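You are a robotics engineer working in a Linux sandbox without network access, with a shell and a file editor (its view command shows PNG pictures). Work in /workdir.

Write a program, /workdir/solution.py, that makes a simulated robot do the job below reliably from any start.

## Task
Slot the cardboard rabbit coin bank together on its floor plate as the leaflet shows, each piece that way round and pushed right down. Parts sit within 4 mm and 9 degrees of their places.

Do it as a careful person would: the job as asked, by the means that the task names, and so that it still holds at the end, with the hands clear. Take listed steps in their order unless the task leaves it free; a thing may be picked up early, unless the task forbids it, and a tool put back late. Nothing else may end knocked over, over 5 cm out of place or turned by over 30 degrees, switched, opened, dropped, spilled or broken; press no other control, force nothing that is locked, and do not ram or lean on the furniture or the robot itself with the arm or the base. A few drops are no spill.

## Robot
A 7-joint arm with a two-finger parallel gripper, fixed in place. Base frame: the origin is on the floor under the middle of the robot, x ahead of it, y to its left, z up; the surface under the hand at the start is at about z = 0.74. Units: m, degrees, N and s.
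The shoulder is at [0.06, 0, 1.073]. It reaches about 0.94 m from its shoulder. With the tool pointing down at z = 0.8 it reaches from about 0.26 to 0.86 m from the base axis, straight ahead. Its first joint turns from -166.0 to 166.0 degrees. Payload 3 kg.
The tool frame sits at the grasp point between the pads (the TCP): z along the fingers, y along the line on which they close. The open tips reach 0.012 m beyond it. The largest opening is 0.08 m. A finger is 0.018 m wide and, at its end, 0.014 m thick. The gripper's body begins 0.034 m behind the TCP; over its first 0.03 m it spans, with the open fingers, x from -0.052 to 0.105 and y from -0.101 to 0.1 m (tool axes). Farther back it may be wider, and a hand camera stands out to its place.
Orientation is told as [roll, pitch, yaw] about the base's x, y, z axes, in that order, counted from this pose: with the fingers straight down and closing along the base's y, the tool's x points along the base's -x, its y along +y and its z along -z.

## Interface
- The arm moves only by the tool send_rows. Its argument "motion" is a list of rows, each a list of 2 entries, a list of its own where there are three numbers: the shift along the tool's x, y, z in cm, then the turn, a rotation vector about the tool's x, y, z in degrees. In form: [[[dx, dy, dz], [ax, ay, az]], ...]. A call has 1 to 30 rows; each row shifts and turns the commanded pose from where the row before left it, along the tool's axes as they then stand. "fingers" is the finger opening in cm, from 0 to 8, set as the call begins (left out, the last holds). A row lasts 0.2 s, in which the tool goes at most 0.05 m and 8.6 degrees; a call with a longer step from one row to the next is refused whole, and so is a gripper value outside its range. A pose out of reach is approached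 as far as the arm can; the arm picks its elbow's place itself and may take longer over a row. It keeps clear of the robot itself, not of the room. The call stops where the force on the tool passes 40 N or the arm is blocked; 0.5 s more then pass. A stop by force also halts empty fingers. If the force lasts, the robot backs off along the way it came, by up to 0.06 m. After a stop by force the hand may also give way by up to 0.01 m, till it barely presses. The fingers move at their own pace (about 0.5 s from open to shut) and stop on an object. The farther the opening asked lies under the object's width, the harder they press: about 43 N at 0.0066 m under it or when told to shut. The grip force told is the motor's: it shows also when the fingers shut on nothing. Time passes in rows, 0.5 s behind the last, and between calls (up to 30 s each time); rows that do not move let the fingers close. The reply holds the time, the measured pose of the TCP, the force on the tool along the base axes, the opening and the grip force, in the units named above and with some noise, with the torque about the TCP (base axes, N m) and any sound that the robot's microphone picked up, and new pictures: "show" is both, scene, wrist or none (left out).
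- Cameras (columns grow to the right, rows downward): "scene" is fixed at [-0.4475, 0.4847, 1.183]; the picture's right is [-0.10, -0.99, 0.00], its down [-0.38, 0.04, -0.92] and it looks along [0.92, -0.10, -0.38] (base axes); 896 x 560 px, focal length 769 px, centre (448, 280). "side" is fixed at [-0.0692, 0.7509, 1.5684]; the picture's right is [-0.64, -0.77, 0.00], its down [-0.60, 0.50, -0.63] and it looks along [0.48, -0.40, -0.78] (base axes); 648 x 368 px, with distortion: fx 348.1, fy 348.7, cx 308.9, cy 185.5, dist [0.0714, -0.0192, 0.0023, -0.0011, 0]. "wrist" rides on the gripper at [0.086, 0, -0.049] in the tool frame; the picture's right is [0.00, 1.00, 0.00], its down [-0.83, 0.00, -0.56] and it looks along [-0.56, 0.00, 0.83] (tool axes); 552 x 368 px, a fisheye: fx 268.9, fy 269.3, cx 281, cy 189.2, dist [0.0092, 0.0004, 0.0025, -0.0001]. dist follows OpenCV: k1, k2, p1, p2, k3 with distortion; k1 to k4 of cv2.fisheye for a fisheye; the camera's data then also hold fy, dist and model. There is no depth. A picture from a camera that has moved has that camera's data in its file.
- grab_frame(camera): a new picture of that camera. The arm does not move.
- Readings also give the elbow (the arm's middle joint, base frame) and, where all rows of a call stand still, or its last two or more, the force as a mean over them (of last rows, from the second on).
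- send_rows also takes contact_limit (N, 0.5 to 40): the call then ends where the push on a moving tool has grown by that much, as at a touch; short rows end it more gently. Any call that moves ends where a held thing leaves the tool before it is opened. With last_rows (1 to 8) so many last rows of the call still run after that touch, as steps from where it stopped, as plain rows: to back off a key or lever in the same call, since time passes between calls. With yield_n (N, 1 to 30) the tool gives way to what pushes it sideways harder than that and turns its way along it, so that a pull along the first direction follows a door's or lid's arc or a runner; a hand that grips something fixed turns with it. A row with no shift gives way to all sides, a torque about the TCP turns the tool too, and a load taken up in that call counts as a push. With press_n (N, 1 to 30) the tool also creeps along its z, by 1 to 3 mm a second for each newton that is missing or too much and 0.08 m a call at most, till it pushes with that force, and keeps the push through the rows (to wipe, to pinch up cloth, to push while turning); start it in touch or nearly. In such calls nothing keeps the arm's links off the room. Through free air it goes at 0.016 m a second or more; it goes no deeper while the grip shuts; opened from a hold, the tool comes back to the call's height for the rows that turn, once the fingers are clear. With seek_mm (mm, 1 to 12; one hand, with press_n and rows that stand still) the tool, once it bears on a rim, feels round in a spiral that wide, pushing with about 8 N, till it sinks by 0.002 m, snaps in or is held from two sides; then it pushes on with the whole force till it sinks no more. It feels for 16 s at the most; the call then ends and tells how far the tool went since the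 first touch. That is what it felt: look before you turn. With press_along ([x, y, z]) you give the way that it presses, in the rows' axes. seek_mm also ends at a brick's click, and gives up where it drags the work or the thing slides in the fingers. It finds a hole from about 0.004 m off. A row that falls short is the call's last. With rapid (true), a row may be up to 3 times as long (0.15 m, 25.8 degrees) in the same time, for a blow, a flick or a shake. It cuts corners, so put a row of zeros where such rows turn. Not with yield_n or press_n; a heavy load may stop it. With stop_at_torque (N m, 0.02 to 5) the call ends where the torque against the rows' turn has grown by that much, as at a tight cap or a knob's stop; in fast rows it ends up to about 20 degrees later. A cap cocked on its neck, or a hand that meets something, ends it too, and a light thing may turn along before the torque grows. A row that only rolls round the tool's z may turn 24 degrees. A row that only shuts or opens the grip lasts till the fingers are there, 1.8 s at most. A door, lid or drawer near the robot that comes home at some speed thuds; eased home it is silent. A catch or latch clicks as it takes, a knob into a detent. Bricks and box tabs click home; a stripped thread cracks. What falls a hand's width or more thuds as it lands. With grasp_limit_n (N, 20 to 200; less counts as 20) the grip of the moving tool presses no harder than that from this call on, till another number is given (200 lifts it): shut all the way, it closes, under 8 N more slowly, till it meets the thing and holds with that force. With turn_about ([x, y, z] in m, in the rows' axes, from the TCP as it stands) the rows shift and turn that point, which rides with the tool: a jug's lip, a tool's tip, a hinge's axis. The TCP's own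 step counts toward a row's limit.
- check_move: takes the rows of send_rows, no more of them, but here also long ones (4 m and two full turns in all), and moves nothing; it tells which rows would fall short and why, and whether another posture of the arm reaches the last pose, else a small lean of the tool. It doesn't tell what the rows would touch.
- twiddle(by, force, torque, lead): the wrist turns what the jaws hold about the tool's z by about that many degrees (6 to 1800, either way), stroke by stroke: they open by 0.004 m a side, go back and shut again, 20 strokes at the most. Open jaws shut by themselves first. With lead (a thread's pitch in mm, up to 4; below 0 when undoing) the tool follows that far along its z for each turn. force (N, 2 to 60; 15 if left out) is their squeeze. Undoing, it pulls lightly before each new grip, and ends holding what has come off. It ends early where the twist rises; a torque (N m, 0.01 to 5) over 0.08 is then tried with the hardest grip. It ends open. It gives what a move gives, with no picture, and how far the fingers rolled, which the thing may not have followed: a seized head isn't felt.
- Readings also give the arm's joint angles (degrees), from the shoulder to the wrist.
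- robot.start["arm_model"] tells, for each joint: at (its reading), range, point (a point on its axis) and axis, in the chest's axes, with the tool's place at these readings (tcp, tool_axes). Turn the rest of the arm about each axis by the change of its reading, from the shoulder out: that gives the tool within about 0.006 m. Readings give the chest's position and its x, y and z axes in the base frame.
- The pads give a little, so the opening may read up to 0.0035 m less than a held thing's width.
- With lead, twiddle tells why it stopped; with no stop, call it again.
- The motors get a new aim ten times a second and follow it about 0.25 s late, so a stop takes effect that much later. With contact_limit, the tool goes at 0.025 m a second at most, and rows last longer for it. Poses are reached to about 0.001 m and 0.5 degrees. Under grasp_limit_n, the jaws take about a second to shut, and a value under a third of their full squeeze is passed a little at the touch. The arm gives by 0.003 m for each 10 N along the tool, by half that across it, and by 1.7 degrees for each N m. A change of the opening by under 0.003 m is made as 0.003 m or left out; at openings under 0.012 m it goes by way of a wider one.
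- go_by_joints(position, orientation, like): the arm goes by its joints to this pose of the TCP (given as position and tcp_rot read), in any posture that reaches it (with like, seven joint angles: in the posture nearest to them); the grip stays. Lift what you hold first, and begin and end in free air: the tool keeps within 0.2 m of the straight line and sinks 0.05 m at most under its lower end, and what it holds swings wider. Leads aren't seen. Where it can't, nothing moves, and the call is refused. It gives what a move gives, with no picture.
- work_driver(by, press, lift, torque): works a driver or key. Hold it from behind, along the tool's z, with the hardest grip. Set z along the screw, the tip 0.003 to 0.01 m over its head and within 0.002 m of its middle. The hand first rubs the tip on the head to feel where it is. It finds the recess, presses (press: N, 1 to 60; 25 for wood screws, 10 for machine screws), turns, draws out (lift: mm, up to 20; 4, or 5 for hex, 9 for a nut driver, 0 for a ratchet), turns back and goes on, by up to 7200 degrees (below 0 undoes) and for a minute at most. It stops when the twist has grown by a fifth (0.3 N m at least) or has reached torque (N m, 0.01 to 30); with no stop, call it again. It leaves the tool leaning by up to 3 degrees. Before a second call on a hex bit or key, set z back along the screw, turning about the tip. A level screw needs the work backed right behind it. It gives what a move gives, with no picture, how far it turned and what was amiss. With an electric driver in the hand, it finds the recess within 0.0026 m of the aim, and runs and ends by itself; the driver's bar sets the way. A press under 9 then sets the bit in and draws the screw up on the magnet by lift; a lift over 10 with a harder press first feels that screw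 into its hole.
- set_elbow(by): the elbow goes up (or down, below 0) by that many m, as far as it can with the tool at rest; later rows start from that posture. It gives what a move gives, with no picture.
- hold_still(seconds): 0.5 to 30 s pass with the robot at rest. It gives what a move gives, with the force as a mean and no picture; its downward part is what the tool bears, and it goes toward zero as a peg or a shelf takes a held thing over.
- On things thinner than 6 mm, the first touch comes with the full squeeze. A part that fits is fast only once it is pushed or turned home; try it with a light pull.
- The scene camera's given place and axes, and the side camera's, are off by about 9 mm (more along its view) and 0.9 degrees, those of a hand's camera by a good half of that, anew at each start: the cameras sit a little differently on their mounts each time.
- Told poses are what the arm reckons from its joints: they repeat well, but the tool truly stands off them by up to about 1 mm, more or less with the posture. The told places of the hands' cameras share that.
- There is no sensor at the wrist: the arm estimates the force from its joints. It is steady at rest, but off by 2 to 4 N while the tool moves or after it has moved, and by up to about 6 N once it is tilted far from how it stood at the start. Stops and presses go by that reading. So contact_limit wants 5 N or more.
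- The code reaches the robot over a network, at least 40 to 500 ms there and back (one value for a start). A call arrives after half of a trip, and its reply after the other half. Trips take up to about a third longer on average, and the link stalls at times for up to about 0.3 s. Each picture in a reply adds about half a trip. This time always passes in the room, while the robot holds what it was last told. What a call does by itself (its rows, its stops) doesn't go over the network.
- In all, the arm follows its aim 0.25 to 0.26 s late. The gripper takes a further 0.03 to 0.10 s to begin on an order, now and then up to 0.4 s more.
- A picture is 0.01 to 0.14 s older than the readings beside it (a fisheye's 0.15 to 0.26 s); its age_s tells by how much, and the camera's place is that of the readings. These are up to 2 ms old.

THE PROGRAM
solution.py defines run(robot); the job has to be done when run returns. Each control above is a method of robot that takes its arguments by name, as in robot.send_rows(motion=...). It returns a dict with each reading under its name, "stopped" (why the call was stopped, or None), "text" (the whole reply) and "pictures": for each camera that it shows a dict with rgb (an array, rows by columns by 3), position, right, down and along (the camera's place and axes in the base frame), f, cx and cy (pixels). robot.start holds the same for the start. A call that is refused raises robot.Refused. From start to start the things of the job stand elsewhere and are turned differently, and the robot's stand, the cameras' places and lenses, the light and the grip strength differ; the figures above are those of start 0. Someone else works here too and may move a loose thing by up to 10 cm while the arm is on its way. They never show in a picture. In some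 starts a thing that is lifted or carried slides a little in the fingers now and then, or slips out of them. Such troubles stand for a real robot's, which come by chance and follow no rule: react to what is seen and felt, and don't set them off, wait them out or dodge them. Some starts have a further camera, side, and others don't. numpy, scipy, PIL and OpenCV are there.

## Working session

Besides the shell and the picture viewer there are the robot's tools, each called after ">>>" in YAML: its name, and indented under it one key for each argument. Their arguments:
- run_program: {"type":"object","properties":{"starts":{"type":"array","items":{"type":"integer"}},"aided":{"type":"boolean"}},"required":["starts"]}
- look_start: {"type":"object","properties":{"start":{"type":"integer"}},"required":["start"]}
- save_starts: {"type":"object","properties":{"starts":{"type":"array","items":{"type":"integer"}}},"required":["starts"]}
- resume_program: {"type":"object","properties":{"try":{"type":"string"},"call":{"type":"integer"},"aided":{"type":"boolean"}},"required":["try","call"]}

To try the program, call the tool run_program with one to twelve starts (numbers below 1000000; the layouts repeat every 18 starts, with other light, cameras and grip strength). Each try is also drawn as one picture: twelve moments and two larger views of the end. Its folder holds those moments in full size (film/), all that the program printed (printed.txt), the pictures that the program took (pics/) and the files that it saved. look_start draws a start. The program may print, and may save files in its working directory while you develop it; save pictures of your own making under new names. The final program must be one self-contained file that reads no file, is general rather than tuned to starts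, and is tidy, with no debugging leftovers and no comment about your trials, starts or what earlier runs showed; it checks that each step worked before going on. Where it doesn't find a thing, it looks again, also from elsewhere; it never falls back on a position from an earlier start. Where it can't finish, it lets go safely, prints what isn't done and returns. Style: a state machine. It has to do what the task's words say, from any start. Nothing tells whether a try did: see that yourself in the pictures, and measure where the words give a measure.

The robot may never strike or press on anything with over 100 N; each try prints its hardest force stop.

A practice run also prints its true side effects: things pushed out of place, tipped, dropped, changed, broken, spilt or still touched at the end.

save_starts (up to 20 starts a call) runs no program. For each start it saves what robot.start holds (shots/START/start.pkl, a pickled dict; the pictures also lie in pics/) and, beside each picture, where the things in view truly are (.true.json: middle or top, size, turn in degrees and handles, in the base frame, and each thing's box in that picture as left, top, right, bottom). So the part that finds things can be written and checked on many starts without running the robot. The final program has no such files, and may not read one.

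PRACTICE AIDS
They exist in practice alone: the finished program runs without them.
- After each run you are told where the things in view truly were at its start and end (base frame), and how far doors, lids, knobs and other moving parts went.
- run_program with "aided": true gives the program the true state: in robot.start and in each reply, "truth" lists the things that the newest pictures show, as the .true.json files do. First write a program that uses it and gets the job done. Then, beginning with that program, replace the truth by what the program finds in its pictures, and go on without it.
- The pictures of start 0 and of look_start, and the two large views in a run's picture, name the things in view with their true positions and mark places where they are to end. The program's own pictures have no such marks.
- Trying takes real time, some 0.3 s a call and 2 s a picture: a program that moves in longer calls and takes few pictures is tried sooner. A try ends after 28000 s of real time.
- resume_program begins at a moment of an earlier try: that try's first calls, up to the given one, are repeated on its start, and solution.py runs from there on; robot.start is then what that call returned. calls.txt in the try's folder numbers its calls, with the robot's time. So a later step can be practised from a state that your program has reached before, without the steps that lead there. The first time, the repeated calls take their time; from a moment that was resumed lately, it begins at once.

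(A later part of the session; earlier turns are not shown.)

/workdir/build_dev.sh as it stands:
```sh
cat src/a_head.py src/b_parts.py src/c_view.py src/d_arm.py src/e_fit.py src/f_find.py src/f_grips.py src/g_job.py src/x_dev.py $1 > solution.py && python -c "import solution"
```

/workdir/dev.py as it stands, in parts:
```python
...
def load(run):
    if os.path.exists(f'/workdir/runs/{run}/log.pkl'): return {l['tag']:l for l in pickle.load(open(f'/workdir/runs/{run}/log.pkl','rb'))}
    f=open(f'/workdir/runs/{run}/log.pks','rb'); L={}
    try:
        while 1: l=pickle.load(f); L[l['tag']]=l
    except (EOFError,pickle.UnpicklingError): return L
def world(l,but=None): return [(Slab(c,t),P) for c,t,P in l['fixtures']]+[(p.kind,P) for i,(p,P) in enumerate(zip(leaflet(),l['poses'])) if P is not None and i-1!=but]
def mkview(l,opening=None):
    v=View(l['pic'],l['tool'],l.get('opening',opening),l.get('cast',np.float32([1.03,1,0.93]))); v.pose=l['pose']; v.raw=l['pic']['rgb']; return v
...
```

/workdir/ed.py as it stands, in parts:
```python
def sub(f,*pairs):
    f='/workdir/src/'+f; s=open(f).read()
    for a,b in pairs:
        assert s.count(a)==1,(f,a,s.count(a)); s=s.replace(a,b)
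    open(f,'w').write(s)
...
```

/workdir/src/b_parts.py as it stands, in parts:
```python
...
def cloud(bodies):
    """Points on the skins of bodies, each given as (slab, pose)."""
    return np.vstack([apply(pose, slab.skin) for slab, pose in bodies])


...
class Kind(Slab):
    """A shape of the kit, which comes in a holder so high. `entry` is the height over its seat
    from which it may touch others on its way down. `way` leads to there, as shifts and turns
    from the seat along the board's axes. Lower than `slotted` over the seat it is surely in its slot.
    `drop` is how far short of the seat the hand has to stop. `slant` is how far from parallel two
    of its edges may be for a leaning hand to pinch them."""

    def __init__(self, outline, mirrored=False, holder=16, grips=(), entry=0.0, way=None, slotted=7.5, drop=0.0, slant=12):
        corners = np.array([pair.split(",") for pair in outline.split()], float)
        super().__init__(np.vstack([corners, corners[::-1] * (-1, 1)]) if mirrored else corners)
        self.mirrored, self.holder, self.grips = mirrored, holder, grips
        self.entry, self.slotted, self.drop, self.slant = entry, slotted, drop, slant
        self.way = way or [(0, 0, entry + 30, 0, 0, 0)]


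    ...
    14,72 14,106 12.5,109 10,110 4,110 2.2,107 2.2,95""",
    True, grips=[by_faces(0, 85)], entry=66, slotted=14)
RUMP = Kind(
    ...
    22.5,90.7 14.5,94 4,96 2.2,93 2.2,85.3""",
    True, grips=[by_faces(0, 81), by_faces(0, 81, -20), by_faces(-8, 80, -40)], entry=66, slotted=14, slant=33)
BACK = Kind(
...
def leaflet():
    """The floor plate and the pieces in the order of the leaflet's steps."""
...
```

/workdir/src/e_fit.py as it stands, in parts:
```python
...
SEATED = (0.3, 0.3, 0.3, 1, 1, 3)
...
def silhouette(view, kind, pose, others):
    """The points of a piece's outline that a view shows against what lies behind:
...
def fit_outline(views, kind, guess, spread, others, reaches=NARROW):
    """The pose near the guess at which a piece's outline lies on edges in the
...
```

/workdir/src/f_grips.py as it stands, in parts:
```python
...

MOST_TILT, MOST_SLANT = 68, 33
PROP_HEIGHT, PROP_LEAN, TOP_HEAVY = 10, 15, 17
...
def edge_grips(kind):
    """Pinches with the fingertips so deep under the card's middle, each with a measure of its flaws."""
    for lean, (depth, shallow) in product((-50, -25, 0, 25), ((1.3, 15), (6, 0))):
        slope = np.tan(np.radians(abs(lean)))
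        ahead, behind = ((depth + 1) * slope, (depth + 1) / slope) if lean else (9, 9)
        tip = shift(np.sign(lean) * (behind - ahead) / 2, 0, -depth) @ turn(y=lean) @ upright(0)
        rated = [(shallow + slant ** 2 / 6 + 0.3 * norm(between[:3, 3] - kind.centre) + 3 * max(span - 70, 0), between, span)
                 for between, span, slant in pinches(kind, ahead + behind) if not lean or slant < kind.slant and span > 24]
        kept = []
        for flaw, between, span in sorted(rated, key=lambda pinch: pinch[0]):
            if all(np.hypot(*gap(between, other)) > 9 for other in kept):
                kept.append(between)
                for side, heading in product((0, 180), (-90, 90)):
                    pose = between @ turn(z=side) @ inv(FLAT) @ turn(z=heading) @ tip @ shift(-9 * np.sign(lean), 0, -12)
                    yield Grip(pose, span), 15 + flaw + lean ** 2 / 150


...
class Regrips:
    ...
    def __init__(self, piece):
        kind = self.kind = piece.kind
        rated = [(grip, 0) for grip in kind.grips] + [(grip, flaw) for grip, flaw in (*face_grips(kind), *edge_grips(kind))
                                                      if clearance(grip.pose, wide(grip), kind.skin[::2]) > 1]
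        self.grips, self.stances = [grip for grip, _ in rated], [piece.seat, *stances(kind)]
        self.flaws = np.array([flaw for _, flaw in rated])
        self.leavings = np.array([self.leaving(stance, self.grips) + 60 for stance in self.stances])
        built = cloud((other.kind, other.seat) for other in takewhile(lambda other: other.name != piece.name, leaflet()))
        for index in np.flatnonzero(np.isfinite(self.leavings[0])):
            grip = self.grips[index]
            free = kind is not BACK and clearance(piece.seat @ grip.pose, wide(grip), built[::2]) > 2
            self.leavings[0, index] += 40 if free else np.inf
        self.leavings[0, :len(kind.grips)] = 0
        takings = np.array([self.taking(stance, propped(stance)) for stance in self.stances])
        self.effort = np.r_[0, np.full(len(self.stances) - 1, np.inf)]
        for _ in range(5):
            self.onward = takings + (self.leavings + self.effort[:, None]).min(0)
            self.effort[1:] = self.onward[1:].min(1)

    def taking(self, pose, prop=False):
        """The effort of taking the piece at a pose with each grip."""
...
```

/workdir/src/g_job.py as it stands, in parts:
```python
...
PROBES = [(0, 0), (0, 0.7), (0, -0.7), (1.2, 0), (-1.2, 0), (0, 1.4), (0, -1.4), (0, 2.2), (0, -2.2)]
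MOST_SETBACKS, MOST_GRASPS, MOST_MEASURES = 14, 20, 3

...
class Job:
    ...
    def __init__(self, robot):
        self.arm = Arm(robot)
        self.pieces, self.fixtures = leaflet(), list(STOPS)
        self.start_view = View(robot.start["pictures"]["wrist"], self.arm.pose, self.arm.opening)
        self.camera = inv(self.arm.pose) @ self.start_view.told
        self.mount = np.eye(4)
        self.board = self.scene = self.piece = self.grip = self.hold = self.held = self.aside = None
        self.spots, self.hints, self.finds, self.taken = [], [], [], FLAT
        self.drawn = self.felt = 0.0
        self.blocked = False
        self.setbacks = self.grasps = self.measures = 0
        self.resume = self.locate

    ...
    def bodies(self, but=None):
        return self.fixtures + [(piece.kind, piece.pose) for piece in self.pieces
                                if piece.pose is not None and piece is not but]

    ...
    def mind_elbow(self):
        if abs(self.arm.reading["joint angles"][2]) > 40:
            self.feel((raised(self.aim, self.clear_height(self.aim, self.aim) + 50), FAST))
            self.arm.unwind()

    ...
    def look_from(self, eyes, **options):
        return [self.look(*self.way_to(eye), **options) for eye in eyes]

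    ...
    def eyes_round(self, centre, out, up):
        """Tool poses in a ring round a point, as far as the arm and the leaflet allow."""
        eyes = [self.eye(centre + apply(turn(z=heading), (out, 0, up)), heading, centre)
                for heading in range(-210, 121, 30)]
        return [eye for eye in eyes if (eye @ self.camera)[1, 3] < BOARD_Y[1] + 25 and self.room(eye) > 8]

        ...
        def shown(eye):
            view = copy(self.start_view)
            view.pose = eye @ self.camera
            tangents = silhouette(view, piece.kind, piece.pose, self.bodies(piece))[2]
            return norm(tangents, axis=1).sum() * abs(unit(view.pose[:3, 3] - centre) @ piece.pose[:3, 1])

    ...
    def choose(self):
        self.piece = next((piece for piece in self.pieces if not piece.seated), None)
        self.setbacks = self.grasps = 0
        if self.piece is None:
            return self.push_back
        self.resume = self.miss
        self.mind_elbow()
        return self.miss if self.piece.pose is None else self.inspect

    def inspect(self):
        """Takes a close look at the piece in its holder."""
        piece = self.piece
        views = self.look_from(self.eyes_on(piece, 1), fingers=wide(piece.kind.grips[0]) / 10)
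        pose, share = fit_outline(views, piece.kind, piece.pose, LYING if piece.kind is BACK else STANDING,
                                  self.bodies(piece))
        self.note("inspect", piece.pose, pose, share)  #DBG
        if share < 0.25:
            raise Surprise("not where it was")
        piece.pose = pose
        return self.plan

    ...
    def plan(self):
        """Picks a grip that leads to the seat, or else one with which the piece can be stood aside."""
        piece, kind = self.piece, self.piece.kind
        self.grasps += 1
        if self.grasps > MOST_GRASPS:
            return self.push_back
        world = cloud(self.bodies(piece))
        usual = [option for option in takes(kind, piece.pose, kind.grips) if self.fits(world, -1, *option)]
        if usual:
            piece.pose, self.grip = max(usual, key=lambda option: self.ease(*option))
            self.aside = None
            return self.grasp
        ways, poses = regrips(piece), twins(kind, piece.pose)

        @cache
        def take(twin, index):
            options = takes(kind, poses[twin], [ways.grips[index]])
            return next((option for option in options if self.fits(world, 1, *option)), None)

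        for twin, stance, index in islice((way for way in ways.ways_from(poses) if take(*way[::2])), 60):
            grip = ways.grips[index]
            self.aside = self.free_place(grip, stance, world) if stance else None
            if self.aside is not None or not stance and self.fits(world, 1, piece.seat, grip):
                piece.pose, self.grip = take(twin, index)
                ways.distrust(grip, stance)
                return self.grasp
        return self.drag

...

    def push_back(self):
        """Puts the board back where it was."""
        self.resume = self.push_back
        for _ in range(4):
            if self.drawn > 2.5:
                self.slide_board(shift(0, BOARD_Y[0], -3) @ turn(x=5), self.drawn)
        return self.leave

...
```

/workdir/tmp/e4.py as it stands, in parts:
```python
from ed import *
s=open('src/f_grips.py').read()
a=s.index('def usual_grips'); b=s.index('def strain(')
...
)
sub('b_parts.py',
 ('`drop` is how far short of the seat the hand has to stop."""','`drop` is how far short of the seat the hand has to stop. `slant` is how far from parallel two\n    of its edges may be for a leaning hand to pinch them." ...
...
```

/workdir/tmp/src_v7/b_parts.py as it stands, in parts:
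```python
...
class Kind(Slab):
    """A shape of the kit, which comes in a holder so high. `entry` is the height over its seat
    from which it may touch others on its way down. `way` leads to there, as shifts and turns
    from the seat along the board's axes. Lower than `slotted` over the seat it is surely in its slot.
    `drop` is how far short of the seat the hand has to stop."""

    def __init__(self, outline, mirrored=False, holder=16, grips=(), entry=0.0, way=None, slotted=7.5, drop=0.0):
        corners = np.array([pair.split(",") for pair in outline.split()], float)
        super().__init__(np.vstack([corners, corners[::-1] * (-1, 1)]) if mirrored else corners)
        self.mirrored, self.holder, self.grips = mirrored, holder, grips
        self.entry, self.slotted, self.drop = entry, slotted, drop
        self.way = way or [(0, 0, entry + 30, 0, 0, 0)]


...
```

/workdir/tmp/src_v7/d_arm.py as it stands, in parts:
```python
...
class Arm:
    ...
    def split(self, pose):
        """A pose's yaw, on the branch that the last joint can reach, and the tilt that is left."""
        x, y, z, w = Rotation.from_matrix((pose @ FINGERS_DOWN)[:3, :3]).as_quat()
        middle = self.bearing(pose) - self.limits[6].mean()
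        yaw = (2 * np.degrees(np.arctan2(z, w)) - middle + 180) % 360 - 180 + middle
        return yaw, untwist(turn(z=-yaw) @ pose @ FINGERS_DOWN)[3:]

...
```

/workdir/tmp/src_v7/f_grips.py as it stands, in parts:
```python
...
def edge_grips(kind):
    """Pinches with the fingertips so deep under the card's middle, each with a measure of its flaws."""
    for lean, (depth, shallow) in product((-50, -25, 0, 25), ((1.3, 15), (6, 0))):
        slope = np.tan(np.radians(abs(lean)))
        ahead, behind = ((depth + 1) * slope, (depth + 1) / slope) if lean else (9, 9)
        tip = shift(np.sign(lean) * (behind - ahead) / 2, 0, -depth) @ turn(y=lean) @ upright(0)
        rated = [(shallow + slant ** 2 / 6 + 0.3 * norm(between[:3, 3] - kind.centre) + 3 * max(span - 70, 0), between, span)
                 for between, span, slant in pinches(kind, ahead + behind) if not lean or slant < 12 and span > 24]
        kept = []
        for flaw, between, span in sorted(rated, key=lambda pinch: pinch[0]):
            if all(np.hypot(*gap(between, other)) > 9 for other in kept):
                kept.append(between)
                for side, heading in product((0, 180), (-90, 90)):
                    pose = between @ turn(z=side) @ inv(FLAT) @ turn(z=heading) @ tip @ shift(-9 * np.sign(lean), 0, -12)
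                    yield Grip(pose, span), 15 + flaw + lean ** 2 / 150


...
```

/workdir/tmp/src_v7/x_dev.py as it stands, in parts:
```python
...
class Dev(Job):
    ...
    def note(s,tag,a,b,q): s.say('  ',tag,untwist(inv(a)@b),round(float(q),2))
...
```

```bash
cd /workdir && cat t_st.py dev.py ed.py lg2.sh; ls runs | tail -12; df -h . | tail -1
```

```text
from dev import *
import sys
nm=lambda s:'flat' if abs(s[2,1])>.9 else '%d%s'%(np.degrees(np.arctan2(s[2,0],s[2,2])),'p' if abs(s[2,1])>.1 else '')
for i in eval(sys.argv[1]):
    p=leaflet()[i]; k=p.kind; R=regrips(p)
    print(p.name,'; '.join('%s h%.0f e%.0f'%(nm(s),apply(s,k.centre)[2],R.effort[n]) for n,s in enumerate(R.stances) if n))
    flat=R.stances[1]; t=strain(flat,R.grips)+R.flaws; tot=t[None]+R.leavings+R.effort[:,None]
    print('     ',[('seat' if n==0 else nm(R.stances[n]),round(R.grips[i].span),round(tilt(flat@R.grips[i].pose)),round(tot[n,i])) for n,i in islice(((n,i) for n,i in easiest(tot) if n not in (1,2)),8)])
import pickle,glob,os
for f in sorted(glob.glob('/workdir/src/[a-r]_*.py')): exec(compile(open(f).read(),f,'exec'))
np.set_printoptions(precision=2,suppress=True,linewidth=200)
def load(run):
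    if os.path.exists(f'/workdir/runs/{run}/log.pkl'): return {l['tag']:l for l in pickle.load(open(f'/workdir/runs/{run}/log.pkl','rb'))}
    f=open(f'/workdir/runs/{run}/log.pks','rb'); L={}
    try:
        while 1: l=pickle.load(f); L[l['tag']]=l
    except (EOFError,pickle.UnpicklingError): return L
def world(l,but=None): return [(Slab(c,t),P) for c,t,P in l['fixtures']]+[(p.kind,P) for i,(p,P) in enumerate(zip(leaflet(),l['poses'])) if P is not None and i-1!=but]
def mkview(l,opening=None):
    v=View(l['pic'],l['tool'],l.get('opening',opening),l.get('cast',np.float32([1.03,1,0.93]))); v.pose=l['pose']; v.raw=l['pic']['rgb']; return v
def draw(v,bodies,others=(),z=4,half=70,label='',centre=None):
    c=v.project(apply(bodies[0][1],bodies[0][0].rim.mean(0))) if centre is None else np.array(centre,float)
    M=np.array([[z,0,z*(half-c[0])],[0,z,z*(half-c[1])]]); im=cv2.warpAffine(v.raw,M,(2*half*z,)*2,flags=cv2.INTER_CUBIC)
    im=(255*(im/255.)**0.7).astype(np.uint8)
    for kind,pose in bodies:
        p,px,t,n=silhouette(v,kind,pose,[o for o in others if o[1] is not pose])
        if not len(p): continue
        off,cl=find_edges(v,px,t,n,1.5)
        for q,o,k in zip(px,off,cl): cv2.circle(im,tuple(np.int32((q-c+half)*z*16)),20,(0,255,0) if k>CLEAR_EDGE and abs(o)<0.8 else (255,0,0),-1,cv2.LINE_AA,4)
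    cv2.putText(im,label,(5,18),0,0.55,(255,255,0),1); return im
def sheet(ims,name,cols=4):
    ims=list(ims)
    while len(ims)%cols: ims.append(ims[0]*0)
    cv2.imwrite('/workdir/v/'+name,np.vstack([np.hstack(ims[i:i+cols]) for i in range(0,len(ims),cols)])[:,:,::-1])
SRC=[(-180,80,16),(-325,80,16),(185,80,16),(325,80,16),(165,-80,10),(-160,-80,16),(-160,-160,10),(-260,-160,10),(160,-160,10),(250,-160,10),(-290,-80,10),(-175,0,20),(-300,0,16),(290,-80,10),(185,0,16),(270,0,16)]
KIT=leaflet()[1:]
def rest(i):
    k=KIT[i].kind; u,v,h=SRC[i]
    if k is BACK: return shift(u,v,12)@turn(x=-90)
    if k is EAR: return shift(u-11.7,v,25)@turn(y=14.7)
    o=k.corners; return shift(u-(o[:,0].min()+o[:,0].max())/2,v,2-o[:,1].min())
def rect(v,kind,pose,S=5,xr=(-70,70),zr=(-20,26),label='',dots=True):
    eye=apply(inv(pose),v.pose[:3,3]); y=np.sign(eye[1])*2
    xs=np.arange(*xr,1/S); zs=np.arange(zr[1],zr[0],-1/S)
    P=np.stack(np.broadcast_arrays(xs[None],y,zs[:,None]),-1)
    px=v.project(apply(pose,P)).astype(np.float32)
    im=cv2.remap(v.raw,px,None,cv2.INTER_CUBIC); im=(255*(im/255.)**0.7).astype(np.uint8)
    if dots:
        for x,_,z in kind.rim: cv2.circle(im,(int((x-xr[0])*S*16),int((zr[1]-z)*S*16)),16,(0,0,255),-1,cv2.LINE_AA,4)
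    cv2.putText(im,label,(4,14),0,0.45,(255,255,0),1); return im

def holders(): return sum([holder(p.kind,rest(i)) for i,p in enumerate(KIT)],[])
def sub(f,*pairs):
    f='/workdir/src/'+f; s=open(f).read()
    for a,b in pairs:
        assert s.count(a)==1,(f,a,s.count(a)); s=s.replace(a,b)
    open(f,'w').write(s)
def between(f,a,b,new):
    f='/workdir/src/'+f; s=open(f).read(); assert s.count(a)==1,(f,a,s.count(a)); i=s.index(a); j=s.index(b,i) if b else len(s)
    open(f,'w').write(s[:i]+new+s[j:])
grep -v "^   pic" runs/$1/log.txt | sed -n "/== carry $2/,\$p" | grep "!!\|found\|examine \[\|grip span\|lower\|down \[\|STOP\|verify \[\|== push\|drag \[\|touch \[\|measured\|grasp_limit\|== choose" | grep -v "force on the tool changed by" | sed '/== choose/q' | awk '/found/{n++; if(n>1)next} !/found/{n=0} /lower/{printf " L%.0f",$NF; l=1; next} /grasp_limit/{sub(/.* w /,"w "); sub(/ j .*/,""); printf " %s",$0; l=1; next} /examine \[/{printf " ex %s",$NF; l=1; next} /down \[/{printf " down"; l=1; next} /!!/{printf " %s",substr($0,1,22); l=1; next} /grip span/{printf "%s",$0; l=1; next} {if(l)print ""; printf "%s",$0; l=1}' | sed 's/ j \[[^]]*\]//; s/; the commanded.*//; s/\([0-9]\)\.[0-9]\?\([] ]\)/\1\2/g; s/  */ /g; s/grip span/G/; s/share //; s/found//' | cut -c1-210 | head -${3:-40}; echo
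036_start403
036_start404
036_start405
037_start406
037_start407
037_start408
037_start409
037_start410
037_start411
038_start401
038_start408
038_start409
/dev/vda        252G   22G   60G  27% /
```

```bash
cd /workdir && export OMP_NUM_THREADS=1 && cp -r src tmp/src_v8 && PYTHONPATH=. python - <<'E'
from ed import *
sub('b_parts.py',
 ('''`drop` is how far short of the seat the hand has to stop. `slant` is how far from parallel two
    of its edges may be for a leaning hand to pinch them."""''','''`drop` is how far short of the seat the hand has to stop."""'''),
 (', drop=0.0, slant=12):',', drop=0.0):'),
 ('self.entry, self.slotted, self.drop, self.slant = entry, slotted, drop, slant','self.entry, self.slotted, self.drop = entry, slotted, drop'),
 (', slotted=14, slant=33)',', slotted=14)'))
sub('f_grips.py',('slant < kind.slant and','slant < 12 and'))
E
time python t_st.py "(1,3,4,5,6,7,9,11,12,13,14,15)"; sed -i 's/MOST_TILT, MOST_SLANT = 68, 33/MOST_TILT, MOST_SLANT = 68, 24/' src/f_grips.py; echo; python t_st.py "(1,3,4,5,6,7,9,11,12,13,14,15)" | grep -v "^      "
```

```text
far flank flat h2 e127; flat h2 e127; 89 h55 e5; 0 h39 e0; -115 h57 e91; -168 h42 e78; -180 h42 e76
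      [('89', 66, 50, 127), ('89', 66, 50, 130), ('89', 66, 50, 133), ('89', 66, 25, 135), ('89', 66, 25, 135), ('89', 74, 50, 135), ('89', 66, 25, 135), ('89', 66, 25, 135)]
chest flat h2 e124; flat h2 e124; 124 h50 e102; 0 h40 e0; -124 h50 e103; -180 h70 e170
      [('0', 62, 50, 124), ('0', 28, 50, 127), ('0', 28, 50, 129), ('0', 28, 50, 131), ('0', 28, 50, 132), ('0', 28, 25, 133), ('0', 28, 25, 133), ('0', 28, 50, 134)]
rump flat h2 einf; flat h2 einf; 89 h43 e72; 0 h45 e0; -89 h43 e72; -157 h51 e141; -169 h51 e142; -180 h51 e144; 169 h51 e142; 157 h51 e141
      []
back flat h2 e0; flat h2 einf
      [('seat', 58, 0, 0)]
tail flat h2 e134; flat h2 e134; 89 h27 e66; 35 h19 e1; -28 h25 e14; -71 h26 e79; -169 h19 e148
      [('-28', 34, 50, 134), ('-28', 45, 25, 137), ('-28', 45, 50, 138), ('seat', 57, 50, 158), ('seat', 59, 50, 159), ('seat', 51, 50, 160), ('seat', 57, 25, 162), ('seat', 57, 25, 162)]
far foot flat h2 e123; flat h2 e123; 160 h12 einf; 160p h12 einf; 160p h12 einf; 0 h12 e3; 0p h12 e8; 0p h12 e8; -74 h26 e73
      [('0p', 60, 25, 123), ('0p', 60, 50, 131)]
far paw flat h2 e180; flat h2 e158; -89 h23 e115; -177 h17 e193; -177p h17 e199; -177p h17 e199; 29 h16 e3; 29p h16 e71; 29p h16 e71
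      [('29p', 58, 25, 180), ('29p', 58, 50, 186), ('29p', 47, 50, 203), ('-177p', 52, 25, 306), ('-177p', 52, 50, 315), ('-177p', 52, 50, 316), ('-177p', 53, 25, 328), ('-177p', 53, 50, 328)]
carrot flat h2 e196; flat h2 e196; -94 h54 e80; 171 h12 e153; 171p h12 e167; 171p h12 e167; 4 h12 e2; 4p h12 e7; 4p h12 e7; -84 h54 e73
      [('-84', 28, 25, 196), ('-84', 27, 25, 197), ('-84', 24, 50, 201), ('-94', 27, 25, 203), ('-94', 28, 25, 203), ('-84', 24, 25, 204), ('-94', 24, 50, 208), ('-94', 24, 25, 211)]
muzzle flat h2 e122; flat h2 e122; 38 h33 e4; -72 h35 e90; -122 h39 e137
      [('38', 69, 50, 122), ('38', 63, 50, 139), ('38', 67, 50, 145), ('seat', 63, 50, 175), ('seat', 54, 50, 176), ('-72', 51, 50, 210), ('-72', 54, 50, 212), ('-72', 51, 25, 213)]
face flat h2 e117; flat h2 e117; 109 h34 e87; -3 h32 e0; -109 h34 e80; -180 h35 e149
      [('-3', 63, 50, 117), ('-3', 63, 50, 119), ('-3', 63, 25, 120), ('-3', 63, 25, 122), ('-3', 52, 50, 123), ('-3', 52, 50, 125), ('-3', 52, 25, 126), ('-3', 52, 25, 128)]
whiskers flat h2 e106; flat h2 e106; 0 h14 e0; 0p h14 e2; 0p h14 e2; -180 h18 einf
      [('0p', 58, 25, 106), ('0p', 72, 25, 109), ('0p', 66, 25, 111), ('0p', 66, 25, 112), ('0p', 58, 50, 119), ('0p', 72, 50, 121), ('0p', 38, 25, 123), ('0p', 38, 25, 123)]
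far ear flat h2 e118; flat h2 e118; -2 h47 e0; -78 h15 e68; -78p h15 e79; -78p h15 e79; 94 h15 e73; 94p h15 e87; 94p h15 e87
      [('-2', 30, 50, 118), ('-2', 30, 25, 120), ('-2', 30, 50, 120), ('-2', 30, 25, 123), ('-2', 28, 50, 125), ('-2', 28, 25, 127), ('-2', 29, 50, 128), ('-2', 29, 50, 128)]

far flank flat h2 e127; flat h2 e127; 89 h55 e5; 0 h39 e0; -115 h57 e91; -168 h42 e78; -180 h42 e76
chest flat h2 e124; flat h2 e124; 124 h50 e102; 0 h40 e0; -124 h50 e103; -180 h70 e170
rump flat h2 einf; flat h2 einf; 89 h43 e72; 0 h45 e0; -89 h43 e72; -157 h51 e141; -169 h51 e142; -180 h51 e144; 169 h51 e142; 157 h51 e141
back flat h2 e0; flat h2 einf
tail flat h2 e134; flat h2 e134; 89 h27 e66; 35 h19 e1; -28 h25 e14; -71 h26 e79; -169 h19 e148
far foot flat h2 e123; flat h2 e123; 160 h12 einf; 160p h12 einf; 160p h12 einf; 0 h12 e3; 0p h12 e8; 0p h12 e8; -74 h26 e73
far paw flat h2 e180; flat h2 e158; -89 h23 e115; -177 h17 e193; -177p h17 e199; -177p h17 e199; 29 h16 e3; 29p h16 e71; 29p h16 e71
carrot flat h2 e196; flat h2 e196; -94 h54 e80; 171 h12 e153; 171p h12 e167; 171p h12 e167; 4 h12 e2; 4p h12 e7; 4p h12 e7; -84 h54 e73
muzzle flat h2 e122; flat h2 e122; 38 h33 e4; -72 h35 e90; -122 h39 e137
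face flat h2 e117; flat h2 e117; 109 h34 e87; -3 h32 e0; -109 h34 e80; -180 h35 e149
whiskers flat h2 e106; flat h2 e106; 0 h14 e0; 0p h14 e2; 0p h14 e2; -180 h18 einf
far ear flat h2 e118; flat h2 e118; -2 h47 e0; -78 h15 e68; -78p h15 e79; -78p h15 e79; 94 h15 e73; 94p h15 e87; 94p h15 e87
real	1m23.050s
user	1m18.509s
sys	0m3.578s
```

```bash
cd /workdir && export OMP_NUM_THREADS=1 && ls runs | grep "^031" | tr '\n' ' '; cat > t_rev.py <<'E'
from dev import *
import sys
for run in sys.argv[1:]:
    L=load(run); tags=[t for t in L if t.split()[1].startswith('verify') and int(t.split()[0])>=14]
    if not tags: continue
    l=L[tags[-1]]; views=[mkview(L[t]) for t in tags]
    P=leaflet(); out=[]
    for i,p in enumerate(P[1:-1],1):
        others=world(l,i-1); pose=l['poses'][i]
        n=sum(len(silhouette(v,p.kind,pose,others)[0]) for v in views)
        out.append('%s %.2f/%d'%(p.name.split()[-1][:4],fit_outline(views,p.kind,pose,SEATED,others)[1],n))
    print(run,len(views),' '.join(out))
E
time python t_rev.py $(ls runs | grep "^031_")
```

```text
031_start412 031_start413 031_start414 031_start415 031_start416 031_start417 031_start418 031_start419 031_start420 031_start421 031_start422 031_start423 031_start412 4 flan 0.69/80 flan 0.84/241 ches 0.46/315 rump 0.70/349 back 0.96/164 tail 0.63/281 foot 0.00/8 foot 0.30/203 paw 0.00/6 paw 0.40/283 carr 0.63/247 muzz 0.65/356 face 0.20/219 whis 0.44/315 ear 0.45/196
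031_start413 4 flan 0.57/58 flan 0.90/227 ches 0.51/292 rump 0.78/364 back 0.96/154 tail 0.57/266 foot 0.25/13 foot 0.44/199 paw 0.00/7 paw 0.46/285 carr 0.64/260 muzz 0.58/359 face 0.52/238 whis 0.37/308 ear 0.80/213
031_start414 8 flan 0.88/145 flan 0.82/520 ches 0.52/607 rump 0.64/675 back 0.79/338 tail 0.66/577 foot 0.25/21 foot 0.36/417 paw 0.23/16 paw 0.35/569 carr 0.72/471 muzz 0.54/699 face 0.29/464 whis 0.39/522 ear 0.52/388
031_start415 4 flan 0.84/74 flan 0.91/242 ches 0.53/325 rump 0.71/350 back 0.94/163 tail 0.68/281 foot 0.00/7 foot 0.42/201 paw 0.00/11 paw 0.52/279 carr 0.68/246 muzz 0.68/347 face 0.48/214 whis 0.47/280 ear 0.84/196
031_start416 4 flan 0.93/60 flan 0.88/239 ches 0.53/299 rump 0.64/349 back 0.97/164 tail 0.68/281 foot 0.00/7 foot 0.43/203 paw 0.23/12 paw 0.40/284 carr 0.69/242 muzz 0.61/348 face 0.39/217 whis 0.37/281 ear 0.76/197
031_start417 4 flan 0.65/140 flan 0.87/208 ches 0.42/301 rump 0.71/347 back 0.78/164 tail 0.58/281 foot 0.39/59 foot 0.27/168 paw 0.22/70 paw 0.42/217 carr 0.60/247 muzz 0.53/356 face 0.33/208 whis 0.41/279 ear 0.63/227
031_start418 4 flan 0.95/57 flan 0.90/238 ches 0.46/299 rump 0.71/349 back 0.96/163 tail 0.64/281 foot 0.00/7 foot 0.30/202 paw 0.00/10 paw 0.49/283 carr 0.68/245 muzz 0.66/350 face 0.32/216 whis 0.46/283 ear 0.71/196
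031_start419 4 flan 0.88/32 flan 0.86/224 ches 0.53/301 rump 0.76/364 back 0.96/155 tail 0.63/266 foot 0.25/14 foot 0.44/201 paw 0.00/3 paw 0.41/287 carr 0.61/257 muzz 0.54/360 face 0.42/208 whis 0.35/306 ear 0.68/199
031_start420 4 flan 0.89/68 flan 0.91/243 ches 0.52/305 rump 0.70/350 back 0.94/164 tail 0.68/281 foot 0.00/7 foot 0.47/203 paw 0.00/8 paw 0.48/283 carr 0.70/245 muzz 0.57/344 face 0.41/216 whis 0.43/282 ear 0.69/196
031_start421 4 flan 0.94/50 flan 0.89/224 ches 0.49/299 rump 0.75/364 back 0.94/156 tail 0.63/266 foot 0.33/13 foot 0.45/200 paw 0.00/10 paw 0.43/277 carr 0.53/237 muzz 0.60/408 face 0.36/212 whis 0.49/307 ear 0.87/192
031_start422 4 flan 0.69/61 flan 0.86/224 ches 0.48/320 rump 0.80/364 back 0.96/155 tail 0.66/266 foot 0.25/13 foot 0.37/198 paw 0.00/9 paw 0.45/280 carr 0.73/271 muzz 0.60/359 face 0.41/215 whis 0.35/303 ear 0.78/198
031_start423 4 flan 0.82/32 flan 0.92/223 ches 0.49/298 rump 0.78/364 back 0.97/154 tail 0.64/266 foot 0.25/14 foot 0.41/198 paw 0.00/2 paw 0.38/278 carr 0.56/251 muzz 0.60/363 face 0.37/228 whis 0.41/305 ear 0.83/202
real	0m28.518s
user	0m25.249s
sys	0m0.932s
```

```bash
cd /workdir && export OMP_NUM_THREADS=1 && PYTHONPATH=. python - <<'E'
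from ed import *
sub('g_job.py',
 ('MOST_SETBACKS, MOST_GRASPS, MOST_MEASURES = 14, 20, 3','MOST_SETBACKS, MOST_GRASPS, MOST_DRAGS, MOST_MEASURES = 14, 20, 8, 3'),
 ('self.blocked = False\n        self.setbacks = self.grasps = self.measures = 0','self.blocked = self.reviewed = False\n        self.setbacks = self.grasps = self.drags = self.measures = 0'),
 ('''        self.setbacks = self.grasps = 0
        if self.piece is None:
            return self.push_back
''','''        self.setbacks = self.grasps = self.drags = 0
        if self.piece is None:
            return self.push_back if self.reviewed else self.review
'''),
 ('''                return self.grasp
        return self.drag
''','''                return self.grasp
        return self.drag if self.drags < MOST_DRAGS and ways.lifts_flat else self.push_back
'''),
 ('''        piece = self.piece
        world = cloud(self.bodies(piece))
        options = product(ways_out''','''        piece = self.piece
        self.drags += 1
        world = cloud(self.bodies(piece))
        options = product(ways_out'''),
 ('''    def push_back(self):''','''    def review(self):
        """Looks all round the rabbit for pieces that have come off since they were set."""
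        self.resume = self.review
        self.mind_elbow()
        views = self.look_from(self.eyes_round(np.array([0, 0, 70]), 160, 140)[::2])
        for piece in self.pieces[1:]:
            self.note("review " + piece.name, piece.pose, *fit_outline(views, piece.kind, piece.pose, SEATED, self.bodies(piece)))  #DBG
            if fit_outline(views, piece.kind, piece.pose, SEATED, self.bodies(piece))[1] < 0.15 and shown(views, piece, self.bodies(piece)) > 100:
                piece.seated, piece.pose = False, None
        self.reviewed = True
        return self.choose

    def push_back(self):'''))
sub('f_grips.py',('''            self.effort[1:] = self.onward[1:].min(1)
''','''            self.effort[1:] = self.onward[1:].min(1)
        self.lifts_flat = np.isfinite(self.effort[1])
'''))
sub('g_job.py',('shown(views, piece, self.bodies(piece)) > 100','sum(len(silhouette(view, piece.kind, piece.pose, self.bodies(piece))[0]) for view in views) > 100'))
E
cat src/x_drop.py; sh build_dev.sh
```

```text
class Trial(Dev):
    def __init__(s,robot):
        super().__init__(robot); seed=int(abs(robot.start['position'][0]*1e4)+robot.start['pictures']['wrist']['rgb'].sum())
        s.rng=np.random.default_rng(seed+SALT); s.res=[]; s.setup()
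    def run(s):
        state=s.locate
        while state:
            s.enter(state)
            try: state=state()
            except Surprise as e:
                s.say('!!',e); s.res.append(str(e)[:14]); s.setbacks+=1
                state=s.recover if s.setbacks<=MOST_SETBACKS else s.push_back
            if state in (s.stand_aside,s.drag): s.res.append(state.__name__[-5:].strip('_'))
            if state==s.push_back and s.piece is not None and not s.piece.seated:
                s.res.append('GAVE UP')
                if s.holding or any(s.piece.name in p.into for p in s.pieces): break
                s.piece.seated=True; s.piece.pose=shift(0,900)@FLAT; state=s.choose
        print(' '.join(s.res).replace('stopped in row','stop')); print('undone',[p.name for p in s.pieces if not p.seated][:1])
class Drop(Trial):
    """lets chosen pieces fall once during the carry"""
    def setup(s): s.todo=set(s.rng.choice(POOL,DROPS,replace=False).tolist())|{7,8}
    def hook(s,motion,o):
        if s.state!='carry' or s.pieces.index(s.piece) not in s.todo or len(motion)<12: return None
        s.todo.discard(s.pieces.index(s.piece)); n=int(s.rng.integers(5,len(motion)-5)); s.res.append('| %s %d/%d'%(s.piece.name,n,len(motion)))
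        s.real.send_rows(motion=motion[:n]); s.real.send_rows(motion=motion[n:n+3],fingers=min(s.grip.span+30,80)/10)
        R=dict(s.real.send_rows(motion=[STILL]*3,fingers=0)); R['stopped']='.'; return R
POOL=[5,6,9,11,12,13,14,15]; DROPS=2; SALT=1
MAKE=Drop
```

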